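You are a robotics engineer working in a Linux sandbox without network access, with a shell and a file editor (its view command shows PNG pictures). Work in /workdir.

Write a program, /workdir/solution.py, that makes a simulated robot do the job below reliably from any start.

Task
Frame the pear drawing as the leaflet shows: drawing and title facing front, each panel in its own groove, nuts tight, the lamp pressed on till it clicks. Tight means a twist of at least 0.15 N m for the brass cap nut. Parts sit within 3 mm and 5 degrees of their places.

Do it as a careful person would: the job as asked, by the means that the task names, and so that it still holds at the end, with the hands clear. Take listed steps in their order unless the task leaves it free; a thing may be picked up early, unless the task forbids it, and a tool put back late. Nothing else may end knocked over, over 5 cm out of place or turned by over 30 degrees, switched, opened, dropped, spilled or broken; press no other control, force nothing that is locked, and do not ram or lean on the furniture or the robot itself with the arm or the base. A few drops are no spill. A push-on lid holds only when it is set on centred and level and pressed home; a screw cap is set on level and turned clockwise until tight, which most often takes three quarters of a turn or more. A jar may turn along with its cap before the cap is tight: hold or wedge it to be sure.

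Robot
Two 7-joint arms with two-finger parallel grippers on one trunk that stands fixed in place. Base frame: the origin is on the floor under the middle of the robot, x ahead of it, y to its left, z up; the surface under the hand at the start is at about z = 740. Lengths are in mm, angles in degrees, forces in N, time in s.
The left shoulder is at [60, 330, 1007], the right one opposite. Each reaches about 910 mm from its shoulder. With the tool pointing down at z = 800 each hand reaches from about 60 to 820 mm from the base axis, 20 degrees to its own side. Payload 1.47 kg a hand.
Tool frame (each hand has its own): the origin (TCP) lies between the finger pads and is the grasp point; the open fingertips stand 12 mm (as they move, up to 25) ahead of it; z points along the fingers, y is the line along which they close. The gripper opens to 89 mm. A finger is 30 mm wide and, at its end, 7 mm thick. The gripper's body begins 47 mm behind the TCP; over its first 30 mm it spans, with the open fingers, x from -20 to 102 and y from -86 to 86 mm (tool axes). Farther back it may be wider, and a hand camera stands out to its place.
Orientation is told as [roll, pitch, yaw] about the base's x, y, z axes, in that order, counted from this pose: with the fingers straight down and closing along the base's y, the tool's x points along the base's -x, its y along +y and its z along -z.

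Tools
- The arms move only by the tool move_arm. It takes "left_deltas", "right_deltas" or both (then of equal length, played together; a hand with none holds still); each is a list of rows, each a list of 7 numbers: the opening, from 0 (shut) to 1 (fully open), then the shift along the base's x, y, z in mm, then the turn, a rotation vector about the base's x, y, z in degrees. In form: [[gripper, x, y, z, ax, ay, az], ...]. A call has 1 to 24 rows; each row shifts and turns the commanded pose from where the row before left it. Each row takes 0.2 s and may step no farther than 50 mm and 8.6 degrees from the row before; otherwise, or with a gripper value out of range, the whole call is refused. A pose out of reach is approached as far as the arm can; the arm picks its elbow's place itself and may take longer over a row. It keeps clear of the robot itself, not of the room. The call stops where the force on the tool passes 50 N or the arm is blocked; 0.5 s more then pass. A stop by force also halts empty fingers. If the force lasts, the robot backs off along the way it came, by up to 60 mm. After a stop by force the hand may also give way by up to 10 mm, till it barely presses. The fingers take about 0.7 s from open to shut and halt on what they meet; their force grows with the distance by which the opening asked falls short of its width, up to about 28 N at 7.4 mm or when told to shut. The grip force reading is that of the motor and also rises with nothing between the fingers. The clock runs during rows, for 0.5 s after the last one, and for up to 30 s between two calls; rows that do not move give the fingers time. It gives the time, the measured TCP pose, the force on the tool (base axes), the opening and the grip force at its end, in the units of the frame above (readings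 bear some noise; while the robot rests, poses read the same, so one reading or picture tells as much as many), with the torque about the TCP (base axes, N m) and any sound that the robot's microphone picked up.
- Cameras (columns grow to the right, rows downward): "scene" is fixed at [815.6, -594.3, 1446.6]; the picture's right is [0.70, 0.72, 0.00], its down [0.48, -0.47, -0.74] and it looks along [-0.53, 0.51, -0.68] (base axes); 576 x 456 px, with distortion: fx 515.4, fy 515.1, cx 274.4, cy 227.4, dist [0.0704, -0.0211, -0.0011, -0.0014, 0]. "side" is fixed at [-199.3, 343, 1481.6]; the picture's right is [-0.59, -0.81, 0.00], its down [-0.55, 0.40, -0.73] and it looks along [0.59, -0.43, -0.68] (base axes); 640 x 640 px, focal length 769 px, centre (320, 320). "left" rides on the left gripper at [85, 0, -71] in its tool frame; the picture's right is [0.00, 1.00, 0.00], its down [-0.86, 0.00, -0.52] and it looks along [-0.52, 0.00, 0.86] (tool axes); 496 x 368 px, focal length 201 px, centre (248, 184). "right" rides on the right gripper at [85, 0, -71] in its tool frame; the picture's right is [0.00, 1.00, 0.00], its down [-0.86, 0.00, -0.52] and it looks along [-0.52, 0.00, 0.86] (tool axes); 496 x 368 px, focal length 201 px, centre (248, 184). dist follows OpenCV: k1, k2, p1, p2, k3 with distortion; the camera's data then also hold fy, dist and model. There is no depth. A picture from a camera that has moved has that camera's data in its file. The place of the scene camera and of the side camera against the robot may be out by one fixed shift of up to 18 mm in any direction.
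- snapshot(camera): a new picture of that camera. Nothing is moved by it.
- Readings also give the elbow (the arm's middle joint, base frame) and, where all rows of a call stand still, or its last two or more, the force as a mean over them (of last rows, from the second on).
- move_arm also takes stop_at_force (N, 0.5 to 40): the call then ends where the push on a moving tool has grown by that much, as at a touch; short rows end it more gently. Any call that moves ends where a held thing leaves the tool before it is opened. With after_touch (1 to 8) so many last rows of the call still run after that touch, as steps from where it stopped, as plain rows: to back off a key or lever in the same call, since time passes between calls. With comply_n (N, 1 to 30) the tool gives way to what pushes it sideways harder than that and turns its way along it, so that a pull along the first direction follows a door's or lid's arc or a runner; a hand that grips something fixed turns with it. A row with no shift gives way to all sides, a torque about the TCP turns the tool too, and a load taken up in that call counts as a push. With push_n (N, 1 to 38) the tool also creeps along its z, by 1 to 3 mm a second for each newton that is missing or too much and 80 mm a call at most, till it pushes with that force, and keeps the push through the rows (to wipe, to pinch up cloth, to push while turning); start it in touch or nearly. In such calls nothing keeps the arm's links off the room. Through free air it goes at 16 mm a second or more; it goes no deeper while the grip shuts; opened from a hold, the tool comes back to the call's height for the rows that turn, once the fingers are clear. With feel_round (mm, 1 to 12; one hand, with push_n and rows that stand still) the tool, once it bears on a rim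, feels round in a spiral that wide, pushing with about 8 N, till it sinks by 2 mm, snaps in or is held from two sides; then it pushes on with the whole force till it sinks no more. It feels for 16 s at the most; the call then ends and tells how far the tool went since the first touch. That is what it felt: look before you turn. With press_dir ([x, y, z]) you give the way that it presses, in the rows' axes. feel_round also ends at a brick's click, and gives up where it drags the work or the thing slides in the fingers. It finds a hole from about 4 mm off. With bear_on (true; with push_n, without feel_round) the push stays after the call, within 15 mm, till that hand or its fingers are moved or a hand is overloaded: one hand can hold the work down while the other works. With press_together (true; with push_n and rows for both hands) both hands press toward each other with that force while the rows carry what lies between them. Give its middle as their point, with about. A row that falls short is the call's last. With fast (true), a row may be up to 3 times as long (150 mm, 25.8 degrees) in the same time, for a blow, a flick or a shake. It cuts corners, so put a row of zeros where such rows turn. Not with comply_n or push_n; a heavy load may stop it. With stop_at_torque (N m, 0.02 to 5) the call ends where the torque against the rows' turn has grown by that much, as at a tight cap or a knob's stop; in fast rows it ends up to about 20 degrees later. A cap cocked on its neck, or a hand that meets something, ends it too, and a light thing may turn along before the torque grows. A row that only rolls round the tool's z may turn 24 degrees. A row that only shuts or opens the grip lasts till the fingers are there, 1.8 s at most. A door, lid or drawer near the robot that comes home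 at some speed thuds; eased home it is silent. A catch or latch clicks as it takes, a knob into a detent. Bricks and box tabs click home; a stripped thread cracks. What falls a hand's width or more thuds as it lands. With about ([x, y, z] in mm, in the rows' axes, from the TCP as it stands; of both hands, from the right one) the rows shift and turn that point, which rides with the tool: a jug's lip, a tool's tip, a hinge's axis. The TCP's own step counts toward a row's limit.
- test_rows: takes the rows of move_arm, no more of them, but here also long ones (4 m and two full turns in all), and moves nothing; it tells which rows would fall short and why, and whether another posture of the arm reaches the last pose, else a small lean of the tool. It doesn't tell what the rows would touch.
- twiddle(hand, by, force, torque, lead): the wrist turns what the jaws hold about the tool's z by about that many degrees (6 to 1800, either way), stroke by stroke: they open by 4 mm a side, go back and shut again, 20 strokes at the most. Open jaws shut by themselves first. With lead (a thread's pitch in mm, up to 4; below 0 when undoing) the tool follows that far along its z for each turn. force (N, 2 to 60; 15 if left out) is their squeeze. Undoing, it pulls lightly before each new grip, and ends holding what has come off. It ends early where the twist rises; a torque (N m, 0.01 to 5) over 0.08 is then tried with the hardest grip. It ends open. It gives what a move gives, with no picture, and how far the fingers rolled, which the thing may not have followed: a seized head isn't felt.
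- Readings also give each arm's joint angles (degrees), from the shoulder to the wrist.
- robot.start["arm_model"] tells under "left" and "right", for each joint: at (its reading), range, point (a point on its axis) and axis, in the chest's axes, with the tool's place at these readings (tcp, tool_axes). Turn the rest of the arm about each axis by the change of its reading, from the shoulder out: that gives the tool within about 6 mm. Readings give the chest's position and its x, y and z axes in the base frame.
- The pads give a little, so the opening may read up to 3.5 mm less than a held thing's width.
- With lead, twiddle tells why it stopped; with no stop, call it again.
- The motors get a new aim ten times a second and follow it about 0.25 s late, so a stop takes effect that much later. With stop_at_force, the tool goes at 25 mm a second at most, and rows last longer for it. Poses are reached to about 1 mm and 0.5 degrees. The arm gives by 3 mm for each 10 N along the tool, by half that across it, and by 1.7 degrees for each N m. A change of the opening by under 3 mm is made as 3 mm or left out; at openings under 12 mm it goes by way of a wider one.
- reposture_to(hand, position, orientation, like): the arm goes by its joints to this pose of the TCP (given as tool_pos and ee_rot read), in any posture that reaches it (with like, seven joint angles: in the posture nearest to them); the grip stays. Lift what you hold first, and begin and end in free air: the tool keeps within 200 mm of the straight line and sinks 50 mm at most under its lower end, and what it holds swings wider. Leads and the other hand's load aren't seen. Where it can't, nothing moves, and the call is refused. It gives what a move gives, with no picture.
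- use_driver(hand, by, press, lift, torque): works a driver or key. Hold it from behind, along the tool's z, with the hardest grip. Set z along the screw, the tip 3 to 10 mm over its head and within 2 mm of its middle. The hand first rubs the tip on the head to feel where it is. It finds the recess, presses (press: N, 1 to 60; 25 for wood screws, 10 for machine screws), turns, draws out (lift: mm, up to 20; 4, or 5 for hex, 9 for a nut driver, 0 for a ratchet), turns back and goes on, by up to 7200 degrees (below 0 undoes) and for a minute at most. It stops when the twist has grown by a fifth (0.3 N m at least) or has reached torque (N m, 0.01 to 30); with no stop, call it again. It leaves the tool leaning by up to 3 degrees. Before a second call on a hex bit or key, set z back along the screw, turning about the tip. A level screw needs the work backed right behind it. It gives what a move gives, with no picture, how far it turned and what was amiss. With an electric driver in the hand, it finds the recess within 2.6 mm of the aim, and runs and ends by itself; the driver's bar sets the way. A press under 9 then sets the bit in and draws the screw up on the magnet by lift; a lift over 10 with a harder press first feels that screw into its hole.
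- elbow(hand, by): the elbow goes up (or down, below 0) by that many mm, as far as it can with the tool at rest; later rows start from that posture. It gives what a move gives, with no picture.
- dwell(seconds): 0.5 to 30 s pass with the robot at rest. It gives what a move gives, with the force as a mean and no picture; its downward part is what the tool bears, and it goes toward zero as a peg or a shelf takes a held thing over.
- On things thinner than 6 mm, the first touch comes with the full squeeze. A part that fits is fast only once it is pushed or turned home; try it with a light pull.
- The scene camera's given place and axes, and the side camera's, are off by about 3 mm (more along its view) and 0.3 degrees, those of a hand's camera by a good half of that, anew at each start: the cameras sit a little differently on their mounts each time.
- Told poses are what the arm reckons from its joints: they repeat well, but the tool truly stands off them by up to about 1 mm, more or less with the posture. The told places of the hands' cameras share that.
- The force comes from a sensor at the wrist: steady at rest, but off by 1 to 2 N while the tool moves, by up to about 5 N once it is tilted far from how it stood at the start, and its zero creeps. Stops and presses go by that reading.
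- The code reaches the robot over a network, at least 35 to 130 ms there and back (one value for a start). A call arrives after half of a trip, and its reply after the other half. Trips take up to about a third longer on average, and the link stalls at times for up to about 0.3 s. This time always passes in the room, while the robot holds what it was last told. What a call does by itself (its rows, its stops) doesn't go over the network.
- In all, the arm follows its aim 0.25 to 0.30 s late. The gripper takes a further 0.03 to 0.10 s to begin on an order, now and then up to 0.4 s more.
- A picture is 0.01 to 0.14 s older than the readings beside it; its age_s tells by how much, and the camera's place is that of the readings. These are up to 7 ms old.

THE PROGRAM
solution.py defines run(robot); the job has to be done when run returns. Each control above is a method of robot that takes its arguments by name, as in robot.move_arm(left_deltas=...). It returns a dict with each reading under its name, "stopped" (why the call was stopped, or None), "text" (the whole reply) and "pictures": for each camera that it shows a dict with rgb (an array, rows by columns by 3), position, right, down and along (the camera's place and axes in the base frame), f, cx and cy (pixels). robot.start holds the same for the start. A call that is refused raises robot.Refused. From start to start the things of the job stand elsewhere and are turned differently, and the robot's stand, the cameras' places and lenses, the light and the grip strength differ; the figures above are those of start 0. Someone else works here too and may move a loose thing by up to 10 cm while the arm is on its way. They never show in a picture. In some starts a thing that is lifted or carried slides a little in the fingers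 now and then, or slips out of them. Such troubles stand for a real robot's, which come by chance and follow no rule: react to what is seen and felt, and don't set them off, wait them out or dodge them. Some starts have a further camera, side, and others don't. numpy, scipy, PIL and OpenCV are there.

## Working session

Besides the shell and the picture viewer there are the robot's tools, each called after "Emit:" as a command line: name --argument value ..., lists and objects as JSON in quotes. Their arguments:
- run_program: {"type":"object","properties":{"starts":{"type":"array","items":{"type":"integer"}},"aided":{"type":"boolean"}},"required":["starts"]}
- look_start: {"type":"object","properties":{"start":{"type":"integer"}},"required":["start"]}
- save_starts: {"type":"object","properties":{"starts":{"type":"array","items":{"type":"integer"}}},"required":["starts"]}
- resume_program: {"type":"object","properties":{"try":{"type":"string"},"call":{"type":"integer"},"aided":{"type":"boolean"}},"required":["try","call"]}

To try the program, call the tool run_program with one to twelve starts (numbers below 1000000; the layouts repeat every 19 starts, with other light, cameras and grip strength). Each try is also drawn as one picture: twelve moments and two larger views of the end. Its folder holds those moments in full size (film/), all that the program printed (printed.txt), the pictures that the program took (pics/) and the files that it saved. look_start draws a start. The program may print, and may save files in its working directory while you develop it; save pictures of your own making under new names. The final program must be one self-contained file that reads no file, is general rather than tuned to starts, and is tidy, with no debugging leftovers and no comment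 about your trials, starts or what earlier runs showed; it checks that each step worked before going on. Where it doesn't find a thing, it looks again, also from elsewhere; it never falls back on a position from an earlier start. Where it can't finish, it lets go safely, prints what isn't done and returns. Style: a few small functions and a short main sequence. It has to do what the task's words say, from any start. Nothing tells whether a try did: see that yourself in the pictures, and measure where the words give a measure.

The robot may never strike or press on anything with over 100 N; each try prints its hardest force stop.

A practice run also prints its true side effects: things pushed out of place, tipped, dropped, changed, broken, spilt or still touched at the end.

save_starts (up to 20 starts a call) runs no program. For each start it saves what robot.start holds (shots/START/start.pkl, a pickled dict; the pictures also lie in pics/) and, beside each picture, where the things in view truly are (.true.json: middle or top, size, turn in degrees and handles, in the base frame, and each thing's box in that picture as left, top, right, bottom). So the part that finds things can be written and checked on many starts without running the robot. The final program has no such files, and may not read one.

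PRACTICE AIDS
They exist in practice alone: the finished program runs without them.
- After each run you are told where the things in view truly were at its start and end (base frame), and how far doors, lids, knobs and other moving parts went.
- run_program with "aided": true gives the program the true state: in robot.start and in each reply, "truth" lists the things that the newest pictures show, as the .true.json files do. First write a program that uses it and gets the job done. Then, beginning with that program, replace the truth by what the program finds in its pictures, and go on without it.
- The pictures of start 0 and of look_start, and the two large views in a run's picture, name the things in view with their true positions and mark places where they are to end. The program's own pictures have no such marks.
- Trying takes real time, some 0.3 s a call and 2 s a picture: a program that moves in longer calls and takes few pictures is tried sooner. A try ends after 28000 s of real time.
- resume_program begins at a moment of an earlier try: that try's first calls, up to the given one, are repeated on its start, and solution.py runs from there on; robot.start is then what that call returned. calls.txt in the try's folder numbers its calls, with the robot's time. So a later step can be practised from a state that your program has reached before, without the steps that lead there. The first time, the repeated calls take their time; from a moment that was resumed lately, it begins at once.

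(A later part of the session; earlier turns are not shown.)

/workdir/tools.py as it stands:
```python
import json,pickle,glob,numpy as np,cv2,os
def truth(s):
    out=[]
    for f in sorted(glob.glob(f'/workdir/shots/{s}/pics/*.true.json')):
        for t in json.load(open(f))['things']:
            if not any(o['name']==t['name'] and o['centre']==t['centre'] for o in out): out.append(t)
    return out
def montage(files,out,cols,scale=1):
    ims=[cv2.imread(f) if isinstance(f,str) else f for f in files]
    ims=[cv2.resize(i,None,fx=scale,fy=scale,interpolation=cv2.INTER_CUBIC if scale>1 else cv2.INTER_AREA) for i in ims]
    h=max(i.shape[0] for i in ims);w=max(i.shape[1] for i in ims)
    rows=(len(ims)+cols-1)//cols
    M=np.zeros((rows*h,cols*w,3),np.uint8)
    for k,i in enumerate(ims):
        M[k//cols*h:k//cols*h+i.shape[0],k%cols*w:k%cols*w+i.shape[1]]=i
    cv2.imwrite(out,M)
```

View /workdir/tmp/m1.png

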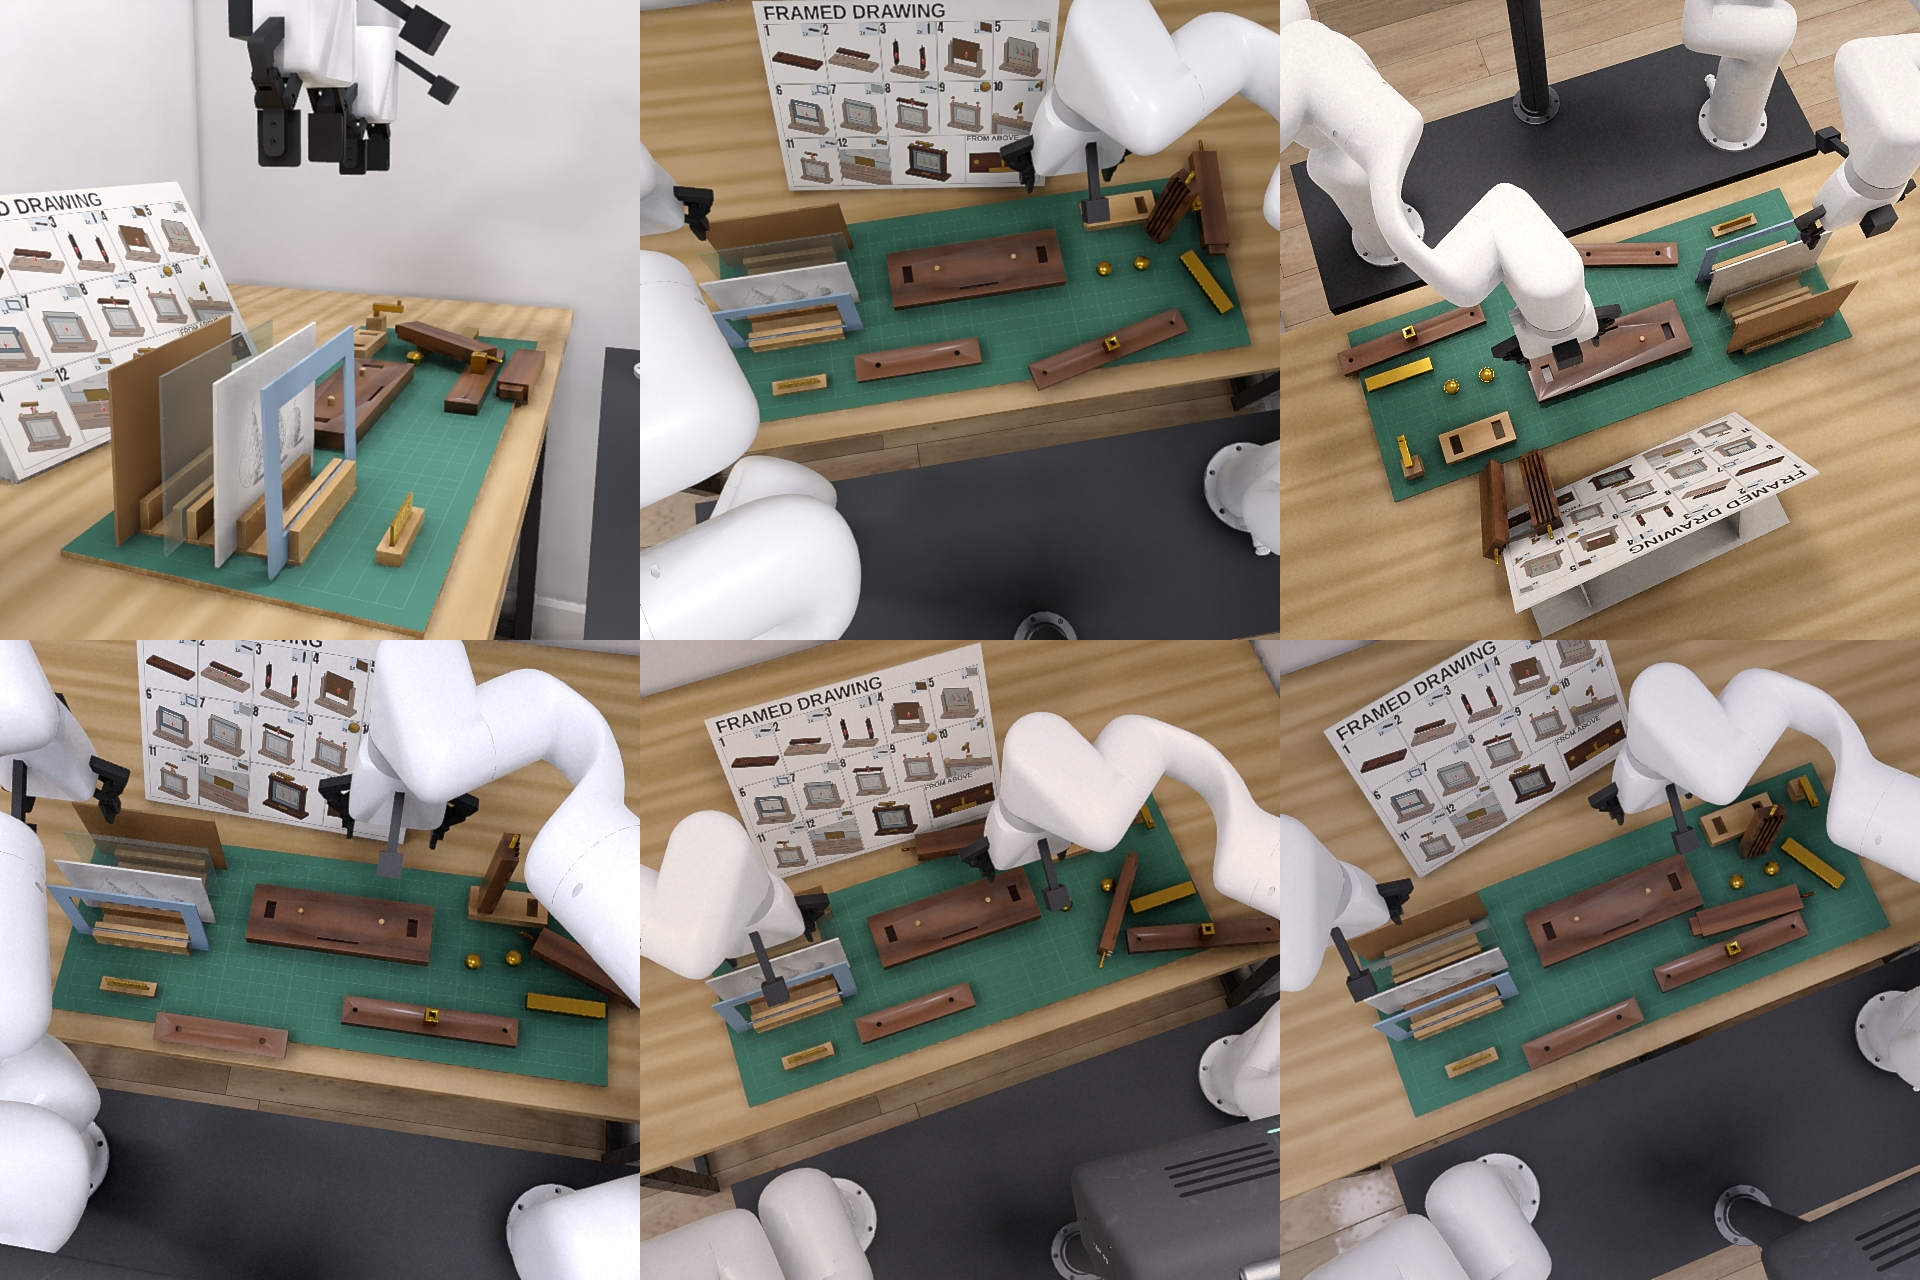

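View /workdir/tmp/m2.png

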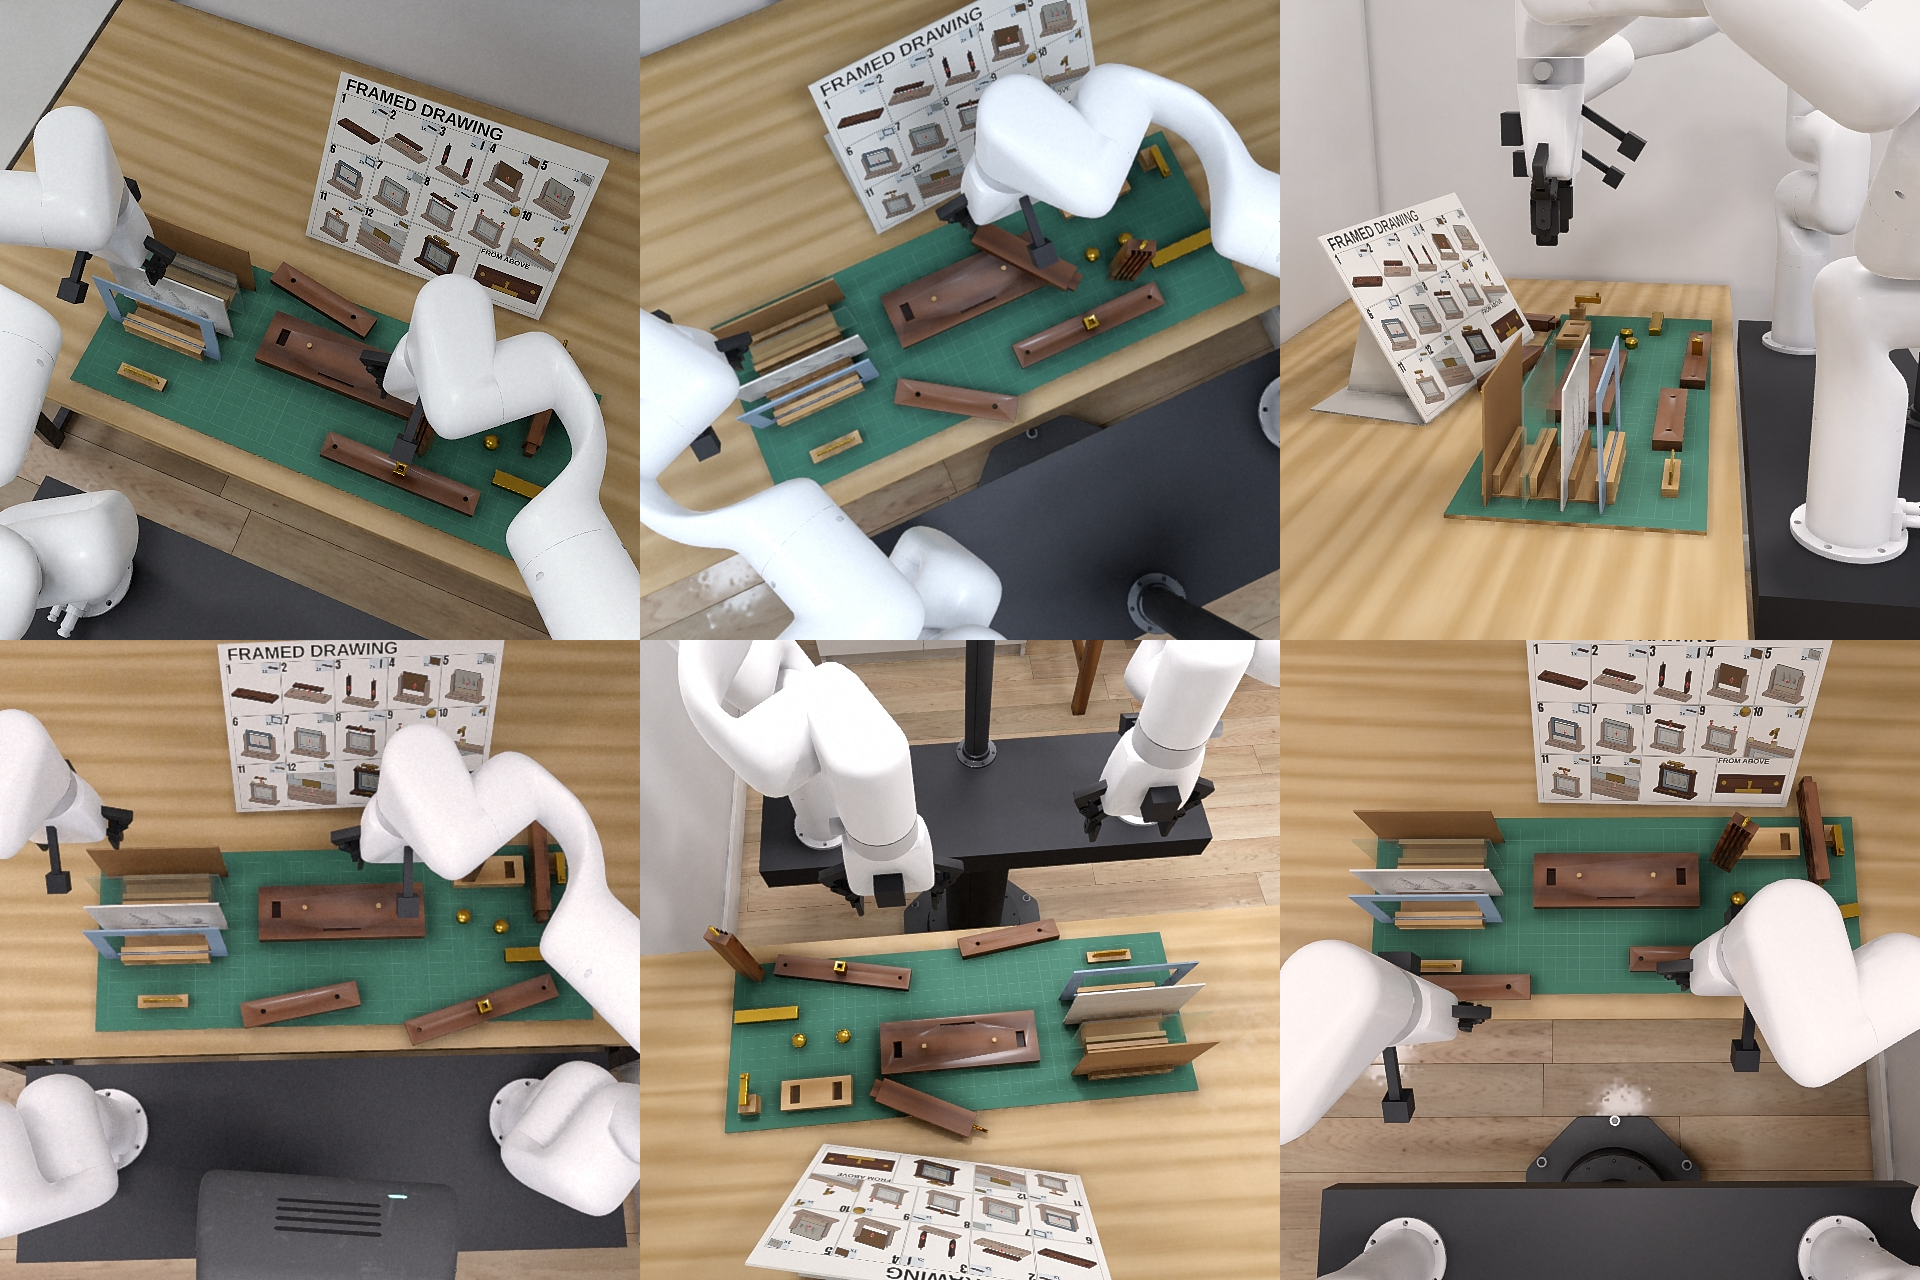

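```bash
cd /workdir; cat > solution.py <<'E'
import numpy as np, cv2, time, pickle
from scipy.spatial.transform import Rotation as Rot
R0=np.diag([-1.,1.,-1.])
def rpy2R(r): return Rot.from_euler('xyz',r,degrees=True).as_matrix()@R0
def R2rpy(R): return Rot.from_matrix(R@R0).as_euler('xyz',degrees=True)
class Arm:
    def __init__(s,robot,side):
        s.r=robot;s.side=side;s.g=1.;s.read(robot.start)
    def read(s,o):
        s.o=o;s.p=np.array(o[s.side+'_tool_pos']);s.R=rpy2R(o[s.side+'_ee_rot'])
    def go(s,p,R=None,**kw):
        R=s.R if R is None else R
        d=np.array(p,float)-s.p; w=Rot.from_matrix(R@s.R.T).as_rotvec(degrees=True)
        n=int(max(1,np.ceil(np.linalg.norm(d)/40),np.ceil(np.linalg.norm(w)/8)))
        rows=[[s.g,*(d/n),*(w/n)]]*n
        rows=[[float(v) for v in r] for r in rows]
        t=time.time()
        o=s.r.move_arm(**{s.side+'_deltas':rows},**kw); s.read(o)
        print('go',np.round(p),'->',s.p,o[s.side+'_ee_rot'],o['stopped'],list(o.get('pictures',{})),round(time.time()-t,2))
        return o
def run(robot):
    print([a for a in dir(robot) if not a.startswith('_')])
    L=Arm(robot,'left');R=Arm(robot,'right')
    o=L.go([350,330,1080]); print(o['text']); print(o.keys())
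    o=robot.test_rows(right_deltas=[[1,0,0,50,0,0,0],[1,600,0,0,0,0,0]]); print(o)
    # leaflet: centre (692,-107), yaw 12
    c,s=np.cos(np.radians(12)),np.sin(np.radians(12))
    for u,h in [(130,0),(0,0),(-130,0),(-130,1),(0,1),(130,1)]:
        dx,z=(-75,985) if h==0 else (-135,890)
        p=[692+c*dx-s*u,-107+s*dx+c*u,z]
        R.go(p,rpy2R([0,-22,12]))
        t=time.time();o=robot.snapshot(camera='right');print(time.time()-t)
    print(o)
    R.go([500,0,1000],rpy2R([0,0,0]))
E
```

```text
(no output)
```

Emit:
run_program --starts '[0]'

```text
start 0: the program ran to its end; ended at 17 s after 15 calls; force stops 0; side effects: none; picture: runs/002_start0/film.png
truly, at the start (base frame, mm): short bottom rail middle [213.0, -72.0, 754.0], turned -90.0 degrees; grooved post middle [253.0, -424.0, 757.0], turned 179.0 degrees; grooved post middle [548.0, -137.0, 751.0], turned -164.0 degrees; clear pane middle [423.0, 190.0, 824.0], turned -90.0 degrees; window mount middle [337.0, 190.0, 824.0], turned -90.0 degrees; pear drawing middle [378.0, 190.0, 824.0], turned -90.0 degrees; backing board middle [468.0, 190.0, 824.0], turned -90.0 degrees; long top rail middle [270.0, -240.0, 767.0], turned -90.0 degrees; lamp arm middle [455.0, -450.0, 778.0], turned -90.0 degrees; title plate middle [260.0, 195.0, 763.0], turned -90.0 degrees; brass cap nut middle [370.0, -295.0, 756.0], turned -90.0 degrees; brass cap nut middle [371.0, -335.0, 756.0], turned 113.0 degrees; picture lamp middle [347.0, -432.0, 754.0], turned -56.0 degrees; frame plinth middle [400.0, -95.0, 762.0], turned -90.0 degrees; green parts board middle [365.0, -95.0, 758.0], turned -90.0 degrees; framing leaflet middle [692.0, -107.0, 873.0], turned -78.0 degrees
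truly, at the end (base frame, mm): short bottom rail middle [213.0, -72.0, 754.0], turned -90.0 degrees; grooved post middle [253.0, -424.0, 757.0], turned 179.0 degrees; grooved post middle [548.0, -137.0, 751.0], turned -164.0 degrees; clear pane middle [423.0, 190.0, 824.0], turned -90.0 degrees; window mount middle [337.0, 190.0, 824.0], turned -90.0 degrees; pear drawing middle [378.0, 190.0, 824.0], turned -90.0 degrees; backing board middle [468.0, 190.0, 824.0], turned -90.0 degrees; long top rail middle [270.0, -240.0, 767.0], turned -90.0 degrees; lamp arm middle [455.0, -450.0, 778.0], turned -90.0 degrees; title plate middle [260.0, 195.0, 763.0], turned -90.0 degrees; brass cap nut middle [370.0, -295.0, 756.0], turned -90.0 degrees; brass cap nut middle [371.0, -335.0, 756.0], turned 113.0 degrees; picture lamp middle [347.0, -432.0, 754.0], turned -56.0 degrees; framing leaflet middle [692.0, -107.0, 873.0], turned -78.0 degrees; frame plinth middle [400.0, -95.0, 762.0], turned -90.0 degrees; green parts board middle [365.0, -95.0, 758.0], turned -90.0 degrees
_pos', 'right_ee_rot', 'right_contact_force', 'right_moment', 'right_grip_width', 'right_finger_force', 'right_joint angles', 'right_elbow', "left joints allow a turn about the tool's z of", 'chest position', 'chest axes', 'pictures'])
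{'stopped': None, 'text': 'right hand would fall short: row 2 (row 2: the arm is stretched; short by 345.0 mm and 0.0 degrees; no clear posture reaches the last pose from here)', 'right hand would fall short': 'row 2 (row 2: the arm is stretched; short by 345.0 mm and 0.0 degrees; no clear posture reaches the last pose from here)', 'pictures': {}}
go [592.   5. 985.] -> [591.7   3.8 985.9] [-0.1, -21.9, 11.9] None [] 3.86
0.5562942028045654
go [ 619. -123.  985.] -> [ 617.8 -121.7  984.1] [0.0, -21.9, 12.1] None [] 3.31
0.7004730701446533
go [ 646. -250.  985.] -> [ 646.3 -248.7  985.7] [0.1, -22.2, 12.1] None [] 3.2
0.5109820365905762
go [ 587. -262.  890.] -> [ 587.6 -263.   889.6] [0.1, -22.2, 12.0] None [] 2.73
0.521794319152832
go [ 560. -135.  890.] -> [ 559.7 -135.6  890.2] [-0.2, -21.8, 11.7] None [] 1.68
0.680424690246582
go [533.  -8. 890.] -> [532.9  -8.  889.3] [-0.1, -21.8, 11.9] None [] 2.01
0.5088555812835693
{'stopped': None, 'text': 'taken', 'taken': '', 'pictures': {'right': {'position': array([430.3, -30.2, 923.3]), 'right': array([-0.2065,  0.9785,  0.0016]), 'down': array([0.5897, 0.1231, 0.7982]), 'along': array([ 0.7808,  0.1658, -0.6024]), 'f': 201.2, 'cx': 248.0, 'cy': 184.0, 'age_s': 0.08, 'rgb': array([[[43, 79, 66],
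        [46, 83, 68],
        [51, 88, 72],
        ...,
        [91, 71, 39],
        [94, 71, 40],
        [89, 67, 36]],

       [[46, 83, 69],
        [48, 85, 70],
        [49, 87, 71],
        ...,
        [84, 63, 32],
        [87, 65, 35],
        [90, 69, 38]],

       [[48, 86, 71],
        [48, 86, 69],
        [47, 84, 70],
        ...,
        [80, 60, 30],
        [81, 60, 31],
        [83, 62, 30]],

       ...,

       [[ 0,  0,  0],
        [ 0,  0,  0],
        [ 3,  2,  1],
        ...,
        [12, 11, 12],
        [ 8,  7,  8],
        [ 5,  2,  2]],

       [[ 3,  4,  4],
        [ 3,  5,  4],
        [ 8,  8,  7],
        ...,
        [13, 11, 12],
        [ 8,  7,  7],
        [ 6,  4,  4]],

       [[ 5,  5,  6],
        [ 7,  9,  8],
        [ 9,  8,  7],
        ...,
        [16, 14, 15],
        [10,  8,  8],
        [ 8,  6,  6]]], shape=(368, 496, 3), dtype=uint8)}}}
go [ 500    0 1000] -> [ 4.9960e+02 -1.0000e-01  1.0009e+03] [0.4, -0.2, 0.1] None [] 1.5
```

```bash
cd /workdir; ls runs/002_start0 runs/002_start0/*/; head -c 3000 runs/002_start0/printed.txt; cat runs/002_start0/calls.txt; python3 -c "
from tools import *
f=sorted(glob.glob('runs/002_start0/pics/*right.png'))[-6:]
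ims=[cv2.rotate(cv2.imread(x),cv2.ROTATE_180)[90:] for x in f]
montage(ims[:3],'tmp/m1.png',2,2)
montage(ims[3:],'tmp/m2.png',2,2)
"
```

```text
runs/002_start0:
calls.txt
film
film.png
pics
printed.txt
solution.py

runs/002_start0/film/:
00_0s.png
01_0s.png
02_7s.png
03_7s.png
04_7s.png
05_7s.png
06_13s.png
07_13s.png
08_13s.png
09_13s.png
10_17s.png
11_17s.png

runs/002_start0/pics/:
000_left.json
000_left.png
000_right.json
000_right.png
000_scene.json
000_scene.png
000_side.json
000_side.png
004_right.json
004_right.png
007_right.json
007_right.png
009_right.json
009_right.png
011_right.json
011_right.png
014_right.json
014_right.png
016_right.json
016_right.png
['Refused', 'start']
go [ 350  330 1080] -> [ 349.8  329.9 1079.2] [-0.1, -0.1, 0.1] None [] 2.39
clock: 1.6
left_tool_pos: [349.8, 329.9, 1079.2]
left_ee_rot: [-0.1, -0.1, 0.1]
left_contact_force: [-0.2, -0.4, -0.1]
left_moment: [0.05, -0.02, 0.0]
left_grip_width: 88.7
left_finger_force: 0.1
left_joint angles: [31.2, -40.4, -20.9, 130.5, -13.3, 88.0, -164.5]
left_elbow: [-61.0, 425.1, 1262.0]
right_tool_pos: [438.6, -147.2, 993.6]
right_ee_rot: [0.1, 0.1, -0.1]
right_contact_force: [0.1, -0.1, 0.1]
right_moment: [0.0, 0.02, 0.01]
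right_grip_width: 88.7
right_finger_force: 0.3
right_joint angles: [83.5, -17.7, -52.2, 123.1, -14.8, 68.6, -141.7]
right_elbow: [95.1, -393.1, 1296.1]
left joints allow a turn about the tool's z of: [80.0, -360.0]
chest position: [0.1, -0.1, 1006.9]
chest axes: [[1.0, 0.0001, 0.0], [-0.0001, 1.0, 0.0], [0.0, 0.0, 1.0]]
dict_keys(['stopped', 'text', 'clock', 'left_tool_pos', 'left_ee_rot', 'left_contact_force', 'left_moment', 'left_grip_width', 'left_finger_force', 'left_joint angles', 'left_elbow', 'right_tool_pos', 'right_ee_rot', 'right_contact_force', 'right_moment', 'right_grip_width', 'right_finger_force', 'right_joint angles', 'right_elbow', "left joints allow a turn about the tool's z of", 'chest position', 'chest axes', 'pictures'])
{'stopped': None, 'text': 'right hand would fall short: row 2 (row 2: the arm is stretched; short by 345.0 mm and 0.0 degrees; no clear posture reaches the last pose from here)', 'right hand would fall short': 'row 2 (row 2: the arm is stretched; short by 345.0 mm and 0.0 degrees; no clear posture reaches the last pose from here)', 'pictures': {}}
go [592.   5. 985.] -> [591.7   3.8 985.9] [-0.1, -21.9, 11.9] None [] 3.86
0.5562942028045654
go [ 619. -123.  985.] -> [ 617.8 -121.7  984.1] [0.0, -21.9, 12.1] None [] 3.31
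0.7004730701446533
go [ 646. -250.  985.] -> [ 646.3 -248.7  985.7] [0.1, -22.2, 12.1] None [] 3.2
0.5109820365905762
go [ 587. -262.  890.] -> [ 587.6 -263.   889.6] [0.1, -22.2, 12.0] None [] 2.73
0.521794319152832
go [ 560. -135.  890.] -> [ 559.7 -135.6  890.2] [-0.2, -21.8, 11.7] None [] 1.68
0.680424690246582
go [533.  -8. 890.] -> [532.9  -8.  889.3] [-0.1, -21.8, 11.9] None [] 2.01
0.5088555812835693
{'stopped': None, 'text': 'taken', 'taken': '', 'pictures': {'right': {'position': array([430.3, -30.2, 923.3]), 'right': array([-0.2065,  0.9785,  0.0016]), 'down': array([0.5897, 0.1231, 0.7982]), 'along': array([ 0.7808,  0.1658, -0.6024]), 'f': 201.2, 'cx': 248.0, 'cy': 184.0, 'age_s': 0.08, 'rgb': array([[[43, 79, 66],
        [46, 83, 68],
        [51, 88, 72],
        ...,
        [91, 71, 39],
        [94, 71, 40],
        [89, 67, 36]],

       [[46, 83, 69],
        [48, 85, 70],
        [49, 87, 71],
        ...,
        [84, 63, 32],
        [87, 65, 35],
        [90, 69, 38]],

       [[48, 86, 71],
        [48, 86, 69],
        [47, 84, 70],
        ...,
        [80, 60, 30],
        [81, 60, 31],
        [83, 62, 30]],

       ...,

       [[ 0,  01 1.6 s move_arm
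2 1.7 s test_rows
3 4.4 s move_arm
4 4.5 s snapshot
5 7.0 s move_arm
6 7.1 s snapshot
7 9.4 s move_arm
8 9.6 s snapshot
9 11.6 s move_arm
10 11.8 s snapshot
11 13.2 s move_arm
12 13.3 s snapshot
13 14.8 s move_arm
14 14.9 s snapshot
15 16.5 s move_arm
```

View /workdir/tmp/m1.png

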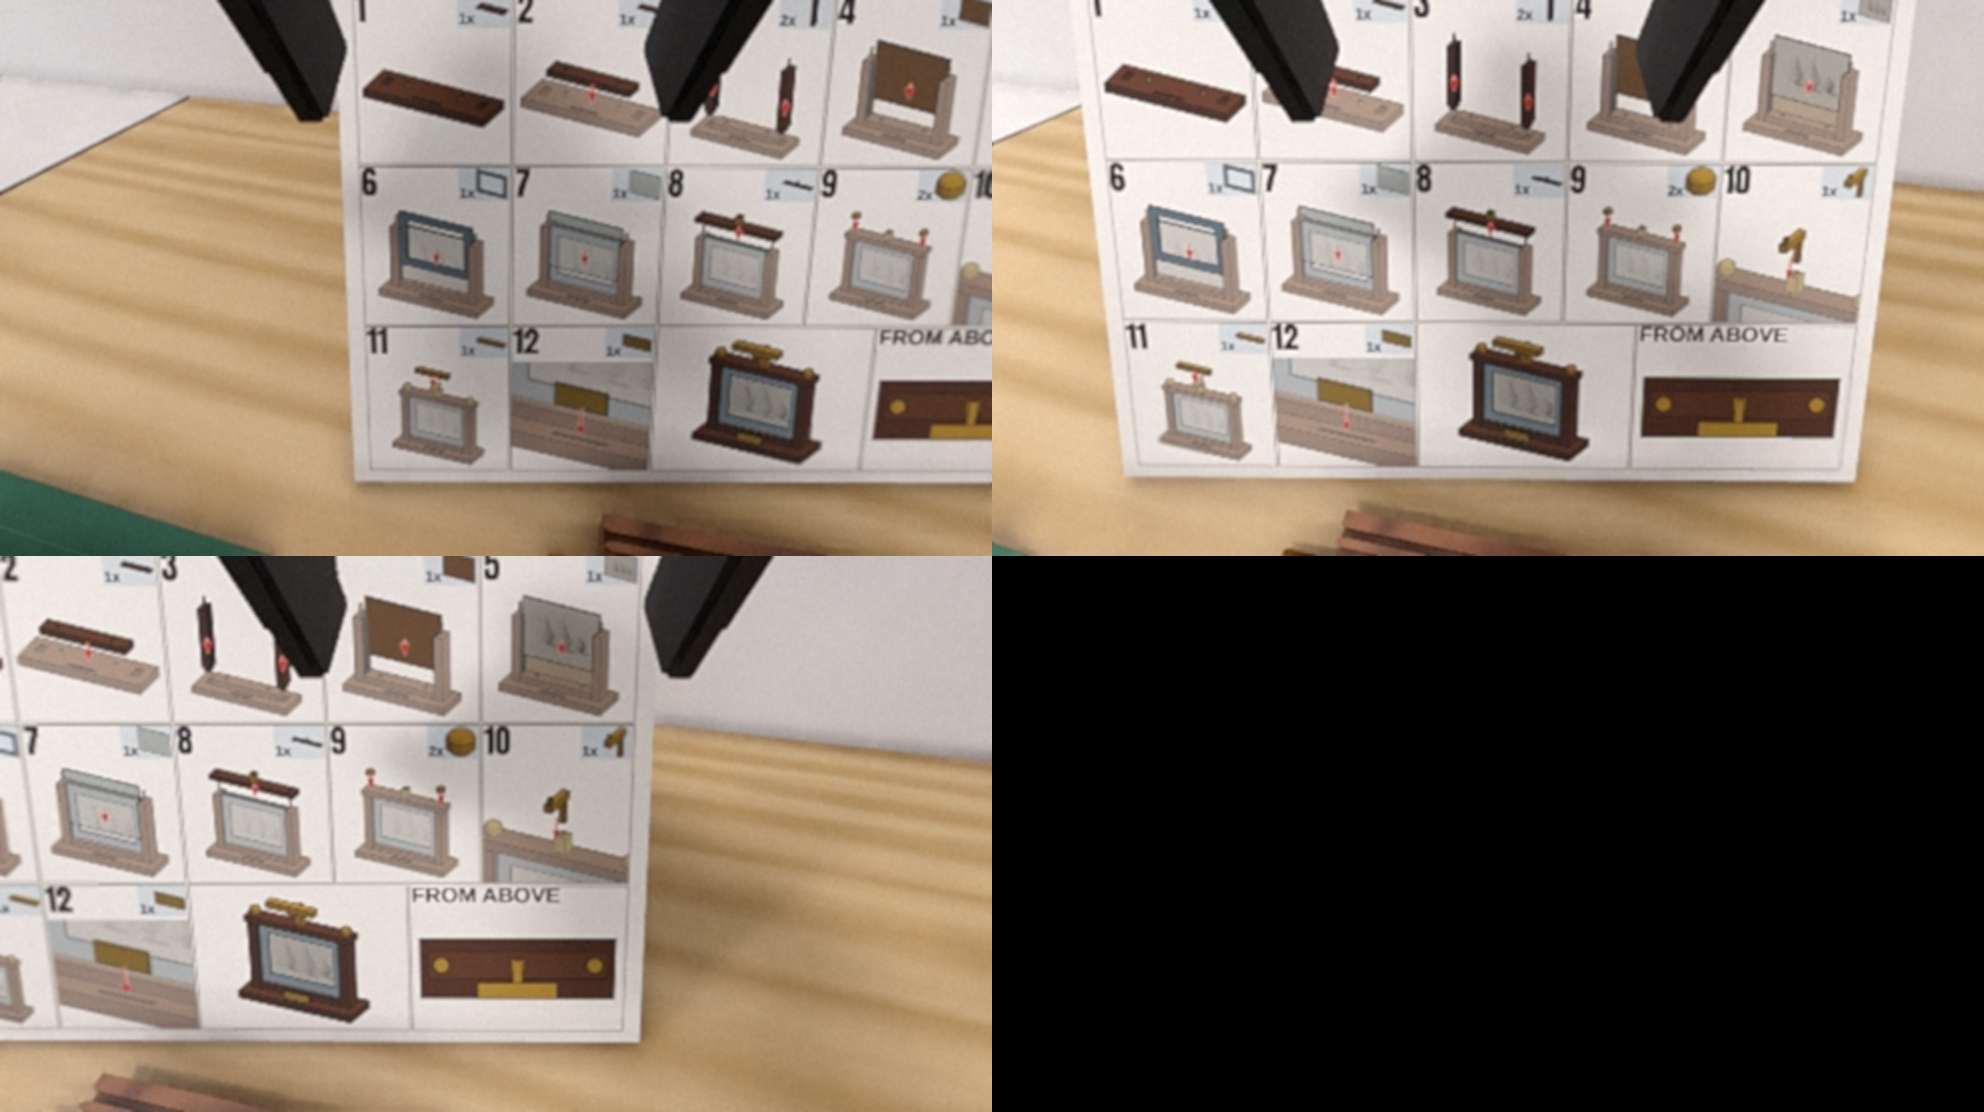

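View /workdir/tmp/m2.png

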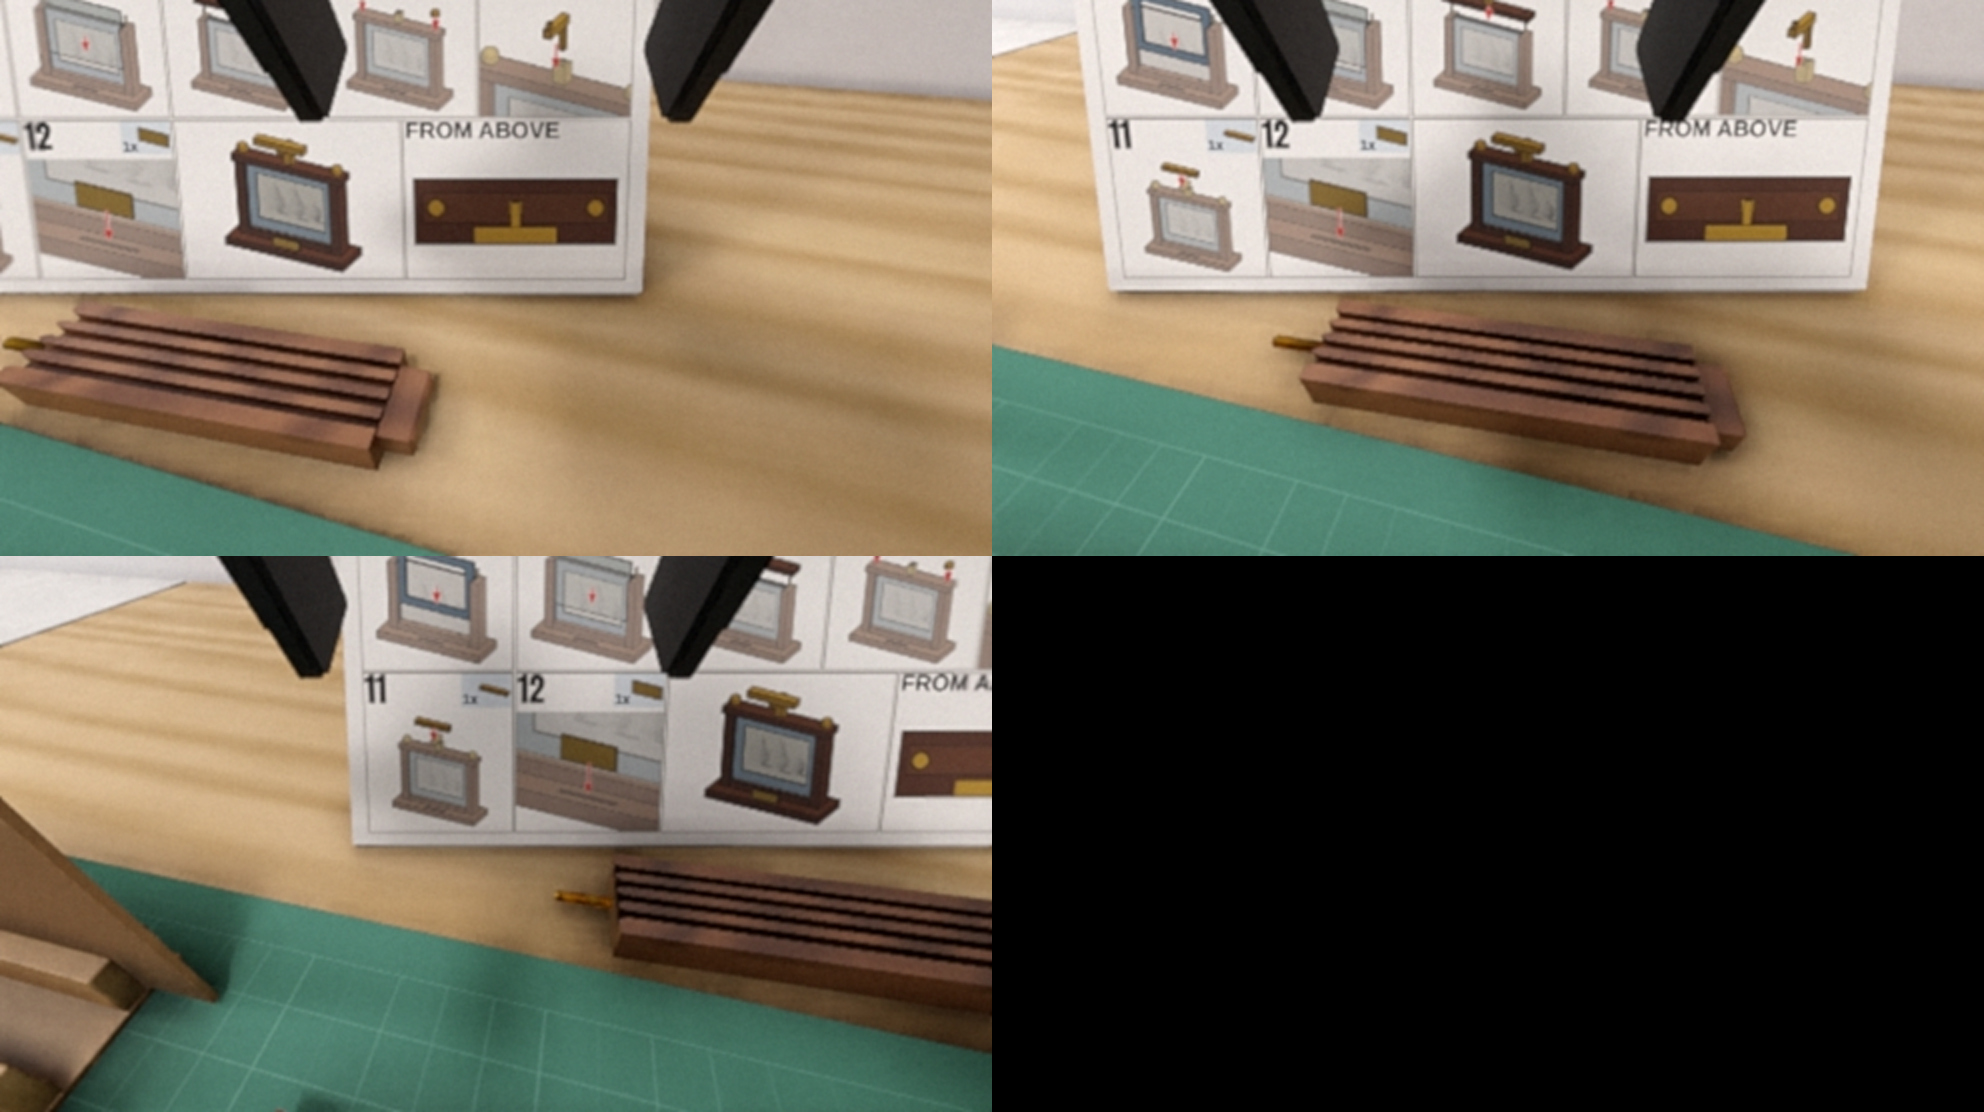

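```bash
cd /workdir; cat > lib0.py <<'E'
import numpy as np, cv2, time, pickle
from scipy.spatial.transform import Rotation as Rot
R0=np.diag([-1.,1.,-1.])
def rpy2R(r): return Rot.from_euler('xyz',r,degrees=True).as_matrix()@R0
def R2rpy(R): return Rot.from_matrix(R@R0).as_euler('xyz',degrees=True)
class Arm:
    def __init__(s,robot,side):
        s.r=robot;s.side=side;s.g=1.;s.read(robot.start);s.n=0
        s.g=min(1,robot.start[side+'_grip_width']/88.7)
    def read(s,o):
        s.o=o;s.p=np.array(o[s.side+'_tool_pos']);s.R=rpy2R(o[s.side+'_ee_rot'])
    def rows(s,rows,tag='rows',**kw):
        rows=[[float(v) for v in r] for r in rows]
        o=s.r.move_arm(**{s.side+'_deltas':rows},**kw); s.read(o); s.say(tag); return o
    def say(s,tag):
        o=s.o;k=s.side
        print(k[0],tag,'->',s.p,o[k+'_ee_rot'],'F',o[k+'_contact_force'],'M',o[k+'_moment'],'w',o[k+'_grip_width'],o[k+'_finger_force'],o['stopped'] or '',{a:o[a] for a in o if not a.startswith(('left','right','chest','text','stopped','pict'))})
    def go(s,p,R=None,step=40,**kw):
        R=s.R if R is None else R
        d=np.array(p,float)-s.p; w=Rot.from_matrix(R@s.R.T).as_rotvec(degrees=True)
        n=int(min(24,max(1,np.ceil(np.linalg.norm(d)/step),np.ceil(np.linalg.norm(w)/8))))
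        return s.rows([[s.g,*(d/n),*(w/n)]]*n,'go '+str(np.round(p,1)),**kw)
    def grip(s,g):
        s.g=g; return s.rows([[g,0,0,0,0,0,0]],'grip')
    def snap(s,name):
        p=s.r.snapshot(camera=s.side)['pictures'][s.side]; p['tcp']=s.p;p['R']=s.R
        pickle.dump(p,open(name+'.pkl','wb')); return p
    def look(s,name,t,d,yaw,pitch=0):
        R=rpy2R([0,pitch,yaw]); cam=np.array(t)-d*(R@np.array([-.515,0,.857]))
        p=cam-R@np.array([85,0,-71.])
        s.go([s.p[0],s.p[1],max(s.p[2],900)]); s.go([p[0],p[1],max(p[2],900)],R); s.go(p,R); return s.snap(name)
E
cat > solution.py <<'E'
import sys; sys.path.insert(0,'/workdir')
from lib0 import *
def run(robot):
    L=Arm(robot,'left');R=Arm(robot,'right')
    L.go([350,330,1080])
    R.look('pl_a',[400,-170,770],150,0,28)
    R.look('pl_b',[400,-20,770],150,0,28)
    R.look('pl_c',[400,-95,770],150,0,0)
    R.look('pl_d',[400,-190,770],150,90,0)
    R.look('po_a',[548,-60,762],140,0,28)
    R.look('po_b',[525,-215,762],140,0,28)
    R.look('po_c',[570,-60,762],150,-90,-10)
    R.look('ho_a',[465,-305,766],150,0,28)
    R.look('nut_a',[370,-315,760],140,0,28)
    R.look('nut_b',[370,-315,760],140,0,-10)
    R.look('arm_a',[455,-450,790],150,0,28)
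    R.look('arm_b',[455,-450,790],150,-90,-20)
    R.look('lamp_a',[347,-432,760],150,0,28)
    R.look('top_a',[270,-240,780],150,0,28)
    R.look('top_b',[270,-160,770],140,0,28)
    R.look('bot_a',[213,-72,760],150,0,28)
    R.go([400,-200,1000],rpy2R([0,0,0]))
    L.go([200,200,1000])
    L.look('ti_a',[260,195,770],160,90,20)
E
```

```text
(no output)
```

Emit:
run_program --starts '[0]'

```text
start 0: the program ran to its end; ended at 89 s after 71 calls; force stops 1, the hardest at 77 N; side effects: none; picture: runs/003_start0/film.png
truly, at the start (base frame, mm): short bottom rail middle [213.0, -72.0, 754.0], turned -90.0 degrees; grooved post middle [253.0, -424.0, 757.0], turned 179.0 degrees; grooved post middle [548.0, -137.0, 751.0], turned -164.0 degrees; clear pane middle [423.0, 190.0, 824.0], turned -90.0 degrees; window mount middle [337.0, 190.0, 824.0], turned -90.0 degrees; pear drawing middle [378.0, 190.0, 824.0], turned -90.0 degrees; backing board middle [468.0, 190.0, 824.0], turned -90.0 degrees; long top rail middle [270.0, -240.0, 767.0], turned -90.0 degrees; lamp arm middle [455.0, -450.0, 778.0], turned -90.0 degrees; title plate middle [260.0, 195.0, 763.0], turned -90.0 degrees; brass cap nut middle [370.0, -295.0, 756.0], turned -90.0 degrees; brass cap nut middle [371.0, -335.0, 756.0], turned 113.0 degrees; picture lamp middle [347.0, -432.0, 754.0], turned -56.0 degrees; frame plinth middle [400.0, -95.0, 762.0], turned -90.0 degrees; green parts board middle [365.0, -95.0, 758.0], turned -90.0 degrees; framing leaflet middle [692.0, -107.0, 873.0], turned -78.0 degrees
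truly, at the end (base frame, mm): short bottom rail middle [213.0, -72.0, 754.0], turned -90.0 degrees; grooved post middle [253.0, -424.0, 757.0], turned 178.0 degrees; grooved post middle [548.0, -137.0, 751.0], turned -164.0 degrees; clear pane middle [425.0, 190.0, 824.0], turned -90.0 degrees; window mount middle [338.0, 190.0, 824.0], turned -90.0 degrees; pear drawing middle [382.0, 190.0, 824.0], turned -90.0 degrees; backing board middle [470.0, 190.0, 824.0], turned -90.0 degrees; long top rail middle [270.0, -240.0, 767.0], turned -90.0 degrees; lamp arm middle [455.0, -450.0, 778.0], turned -90.0 degrees; title plate middle [260.0, 195.0, 763.0], turned -90.0 degrees; brass cap nut middle [370.0, -295.0, 756.0], turned -90.0 degrees; brass cap nut middle [371.0, -335.0, 756.0], turned 113.0 degrees; picture lamp middle [347.0, -432.0, 754.0], turned -56.0 degrees; frame plinth middle [400.0, -95.0, 762.0], turned -90.0 degrees; green parts board middle [365.0, -95.0, 758.0], turned -90.0 degrees; framing leaflet middle [717.0, -101.0, 873.0], turned -81.0 degrees
, -19.8, -89.9] F [0.1, -0.1, -0.1] M [-0.02, 0.03, 0.01] w 88.7 0.1  {'clock': 60.2}
r go [ 380.9 -432.   900. ] -> [ 382.3 -431.7  900.1] [0.2, 28.1, 0.2] F [0.2, -0.2, 0.1] M [0.01, 0.01, 0.02] w 88.7 0.1  {'clock': 63.4}
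r go [ 380.9 -432.   807.2] -> [ 380.7 -431.6  806.8] [-0.1, 28.1, 0.0] F [-0.3, 0.0, 0.4] M [0.0, -0.07, 0.01] w 88.7 0.0  {'clock': 64.7}
r go [ 380.7 -431.6  900. ] -> [ 380.8 -431.6  900.5] [-0.1, 27.8, -0.1] F [-0.2, 0.2, 0.2] M [-0.04, -0.04, 0.02] w 88.7 0.1  {'clock': 66.1}
r go [ 303.9 -240.   900. ] -> [ 303.3 -240.6  899.9] [-0.2, 28.0, -0.1] F [-0.1, 0.0, 0.2] M [0.0, -0.03, 0.01] w 88.7 0.0  {'clock': 68.1}
r go [ 303.9 -240.   827.2] -> [ 304.4 -240.1  826.9] [0.2, 28.2, 0.0] F [-0.2, -0.3, 0.1] M [0.02, -0.03, -0.02] w 88.7 0.1  {'clock': 69.2}
r go [ 304.4 -240.1  900. ] -> [ 304.6 -239.9  900.2] [0.2, 27.8, 0.0] F [0.1, 0.1, 0.1] M [-0.03, 0.0, 0.03] w 88.7 0.1  {'clock': 70.4}
r go [ 304.4 -160.   900. ] -> [ 304.5 -160.6  899.9] [0.0, 28.2, 0.1] F [0.1, -0.1, 0.2] M [0.0, 0.0, 0.01] w 88.7 0.0  {'clock': 72.3}
r go [ 304.4 -160.   807.2] -> [ 304.  -159.7  807. ] [0.0, 28.4, 0.2] F [-0.4, 0.1, 0.2] M [-0.02, -0.06, 0.02] w 88.7 0.1  {'clock': 73.5}
r go [ 304.  -159.7  900. ] -> [ 304.4 -160.4  900.2] [0.1, 28.1, 0.1] F [0.1, 0.1, 0.4] M [-0.02, -0.01, 0.02] w 88.7 0.2  {'clock': 74.9}
r go [246.9 -72.  900. ] -> [246.4 -71.9 899.7] [-0.2, 27.8, -0.4] F [-0.4, 0.0, -0.1] M [-0.02, -0.05, 0.01] w 88.7 0.0  {'clock': 76.2}
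r go [246.9 -72.  807.2] -> [248.  -70.8 807.6] [0.0, 28.0, 0.2] F [0.0, 0.0, 0.4] M [-0.01, -0.02, 0.02] w 88.7 0.1  {'clock': 78.2}
r go [ 400 -200 1000] -> [ 398.7 -200.3  999.2] [0.0, 0.3, -0.1] F [0.0, 0.1, 0.1] M [-0.02, -0.01, 0.01] w 88.7 0.0  {'clock': 81.2}
l go [ 200  200 1000] -> [ 199.9  200.  1000.1] [0.1, -0.1, 0.1] F [0.2, -0.3, -0.2] M [0.04, 0.03, 0.0] w 88.7 0.0  {'clock': 83.2}
l go [ 199.9  200.  1000.1] -> [ 200.2  200.1 1000.3] [0.0, 0.0, 0.1] F [0.2, -0.3, -0.1] M [0.04, 0.02, -0.01] w 88.7 0.0  {'clock': 84.1}
l go [260.  220.1 900. ] -> [259.8 220.8 899.2] [-0.1, 20.1, 90.0] F [-0.1, 0.3, 0.1] M [-0.05, -0.01, 0.01] w 88.7 0.1  {'clock': 87.2}
l go [260.  220.1 831.2] -> [260.3 219.7 848.4] [0.0, 20.1, 89.9] F [-0.5, -0.2, 0.0] M [0.03, -0.06, 0.03] w 88.7 0.1 stopped in row 2 (left hand): the force on the tool passed its limit at 77 N (the readings are from after the stop); the commanded pose is now the measured one {'clock': 88.4, 'stops so far': '1, the hardest at 77 N'}
```

```bash
cd /workdir; ls . runs/003_start0; cat >> tools.py <<'E'
def load(f): return pickle.load(open(f,'rb'))
def proj(c,P):
    d=np.asarray(P,float)-c['position']; z=d@c['along']
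    return np.stack([c['cx']+c['f']*(d@c['right'])/z,c['cy']+c['f']*(d@c['down'])/z],-1)
def ortho(c,o,u,v,ur,vr,s=5,grid=10,gamma=1):
    """picture resampled on the plane o+a*u+b*v; s px per mm"""
    a=np.arange(ur[0],ur[1],1/s);b=np.arange(vr[0],vr[1],1/s)
    P=np.array(o)+a[None,:,None]*np.array(u)+b[:,None,None]*np.array(v)
    q=(proj(c,P)-0.5).astype(np.float32)
    im=cv2.remap(c['rgb'][...,::-1].copy(),q[...,0],q[...,1],cv2.INTER_CUBIC)
    im=(255*(im/255.)**gamma).astype(np.uint8)
    for t in np.arange(np.ceil(ur[0]/grid)*grid,ur[1],grid):
        x=int((t-ur[0])*s); cv2.line(im,(x,0),(x,8),(255,255,0)); cv2.putText(im,str(int(t)),(x-8,20),0,.35,(255,255,0))
        for w in np.arange(np.ceil(vr[0]/grid)*grid,vr[1],grid): im[int((w-vr[0])*s),x]=(255,255,0)
    for t in np.arange(np.ceil(vr[0]/grid)*grid,vr[1],grid):
        y=int((t-vr[0])*s); cv2.line(im,(0,y),(8,y),(255,255,0)); cv2.putText(im,str(int(t)),(10,y+4),0,.35,(255,255,0))
    return im
E
python3 -c "
from tools import *
d='runs/003_start0/'
n='pl_c pl_d po_c nut_b arm_a arm_b lamp_a top_a bot_a'.split()
montage([cv2.rotate(load(d+x+'.pkl')['rgb'][60:290,80:416,::-1].copy(),cv2.ROTATE_180) for x in n],'tmp/m1.png',3,1.9)
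"
```

```text
.:
__pycache__
lib0.py
pics
runs
shots
solution.py
start0
tmp
tools.py

runs/003_start0:
arm_a.pkl
arm_b.pkl
bot_a.pkl
calls.txt
film
film.png
ho_a.pkl
lamp_a.pkl
nut_a.pkl
nut_b.pkl
pics
pl_a.pkl
pl_b.pkl
pl_c.pkl
pl_d.pkl
po_a.pkl
po_b.pkl
po_c.pkl
printed.txt
solution.py
ti_a.pkl
top_a.pkl
top_b.pkl
```

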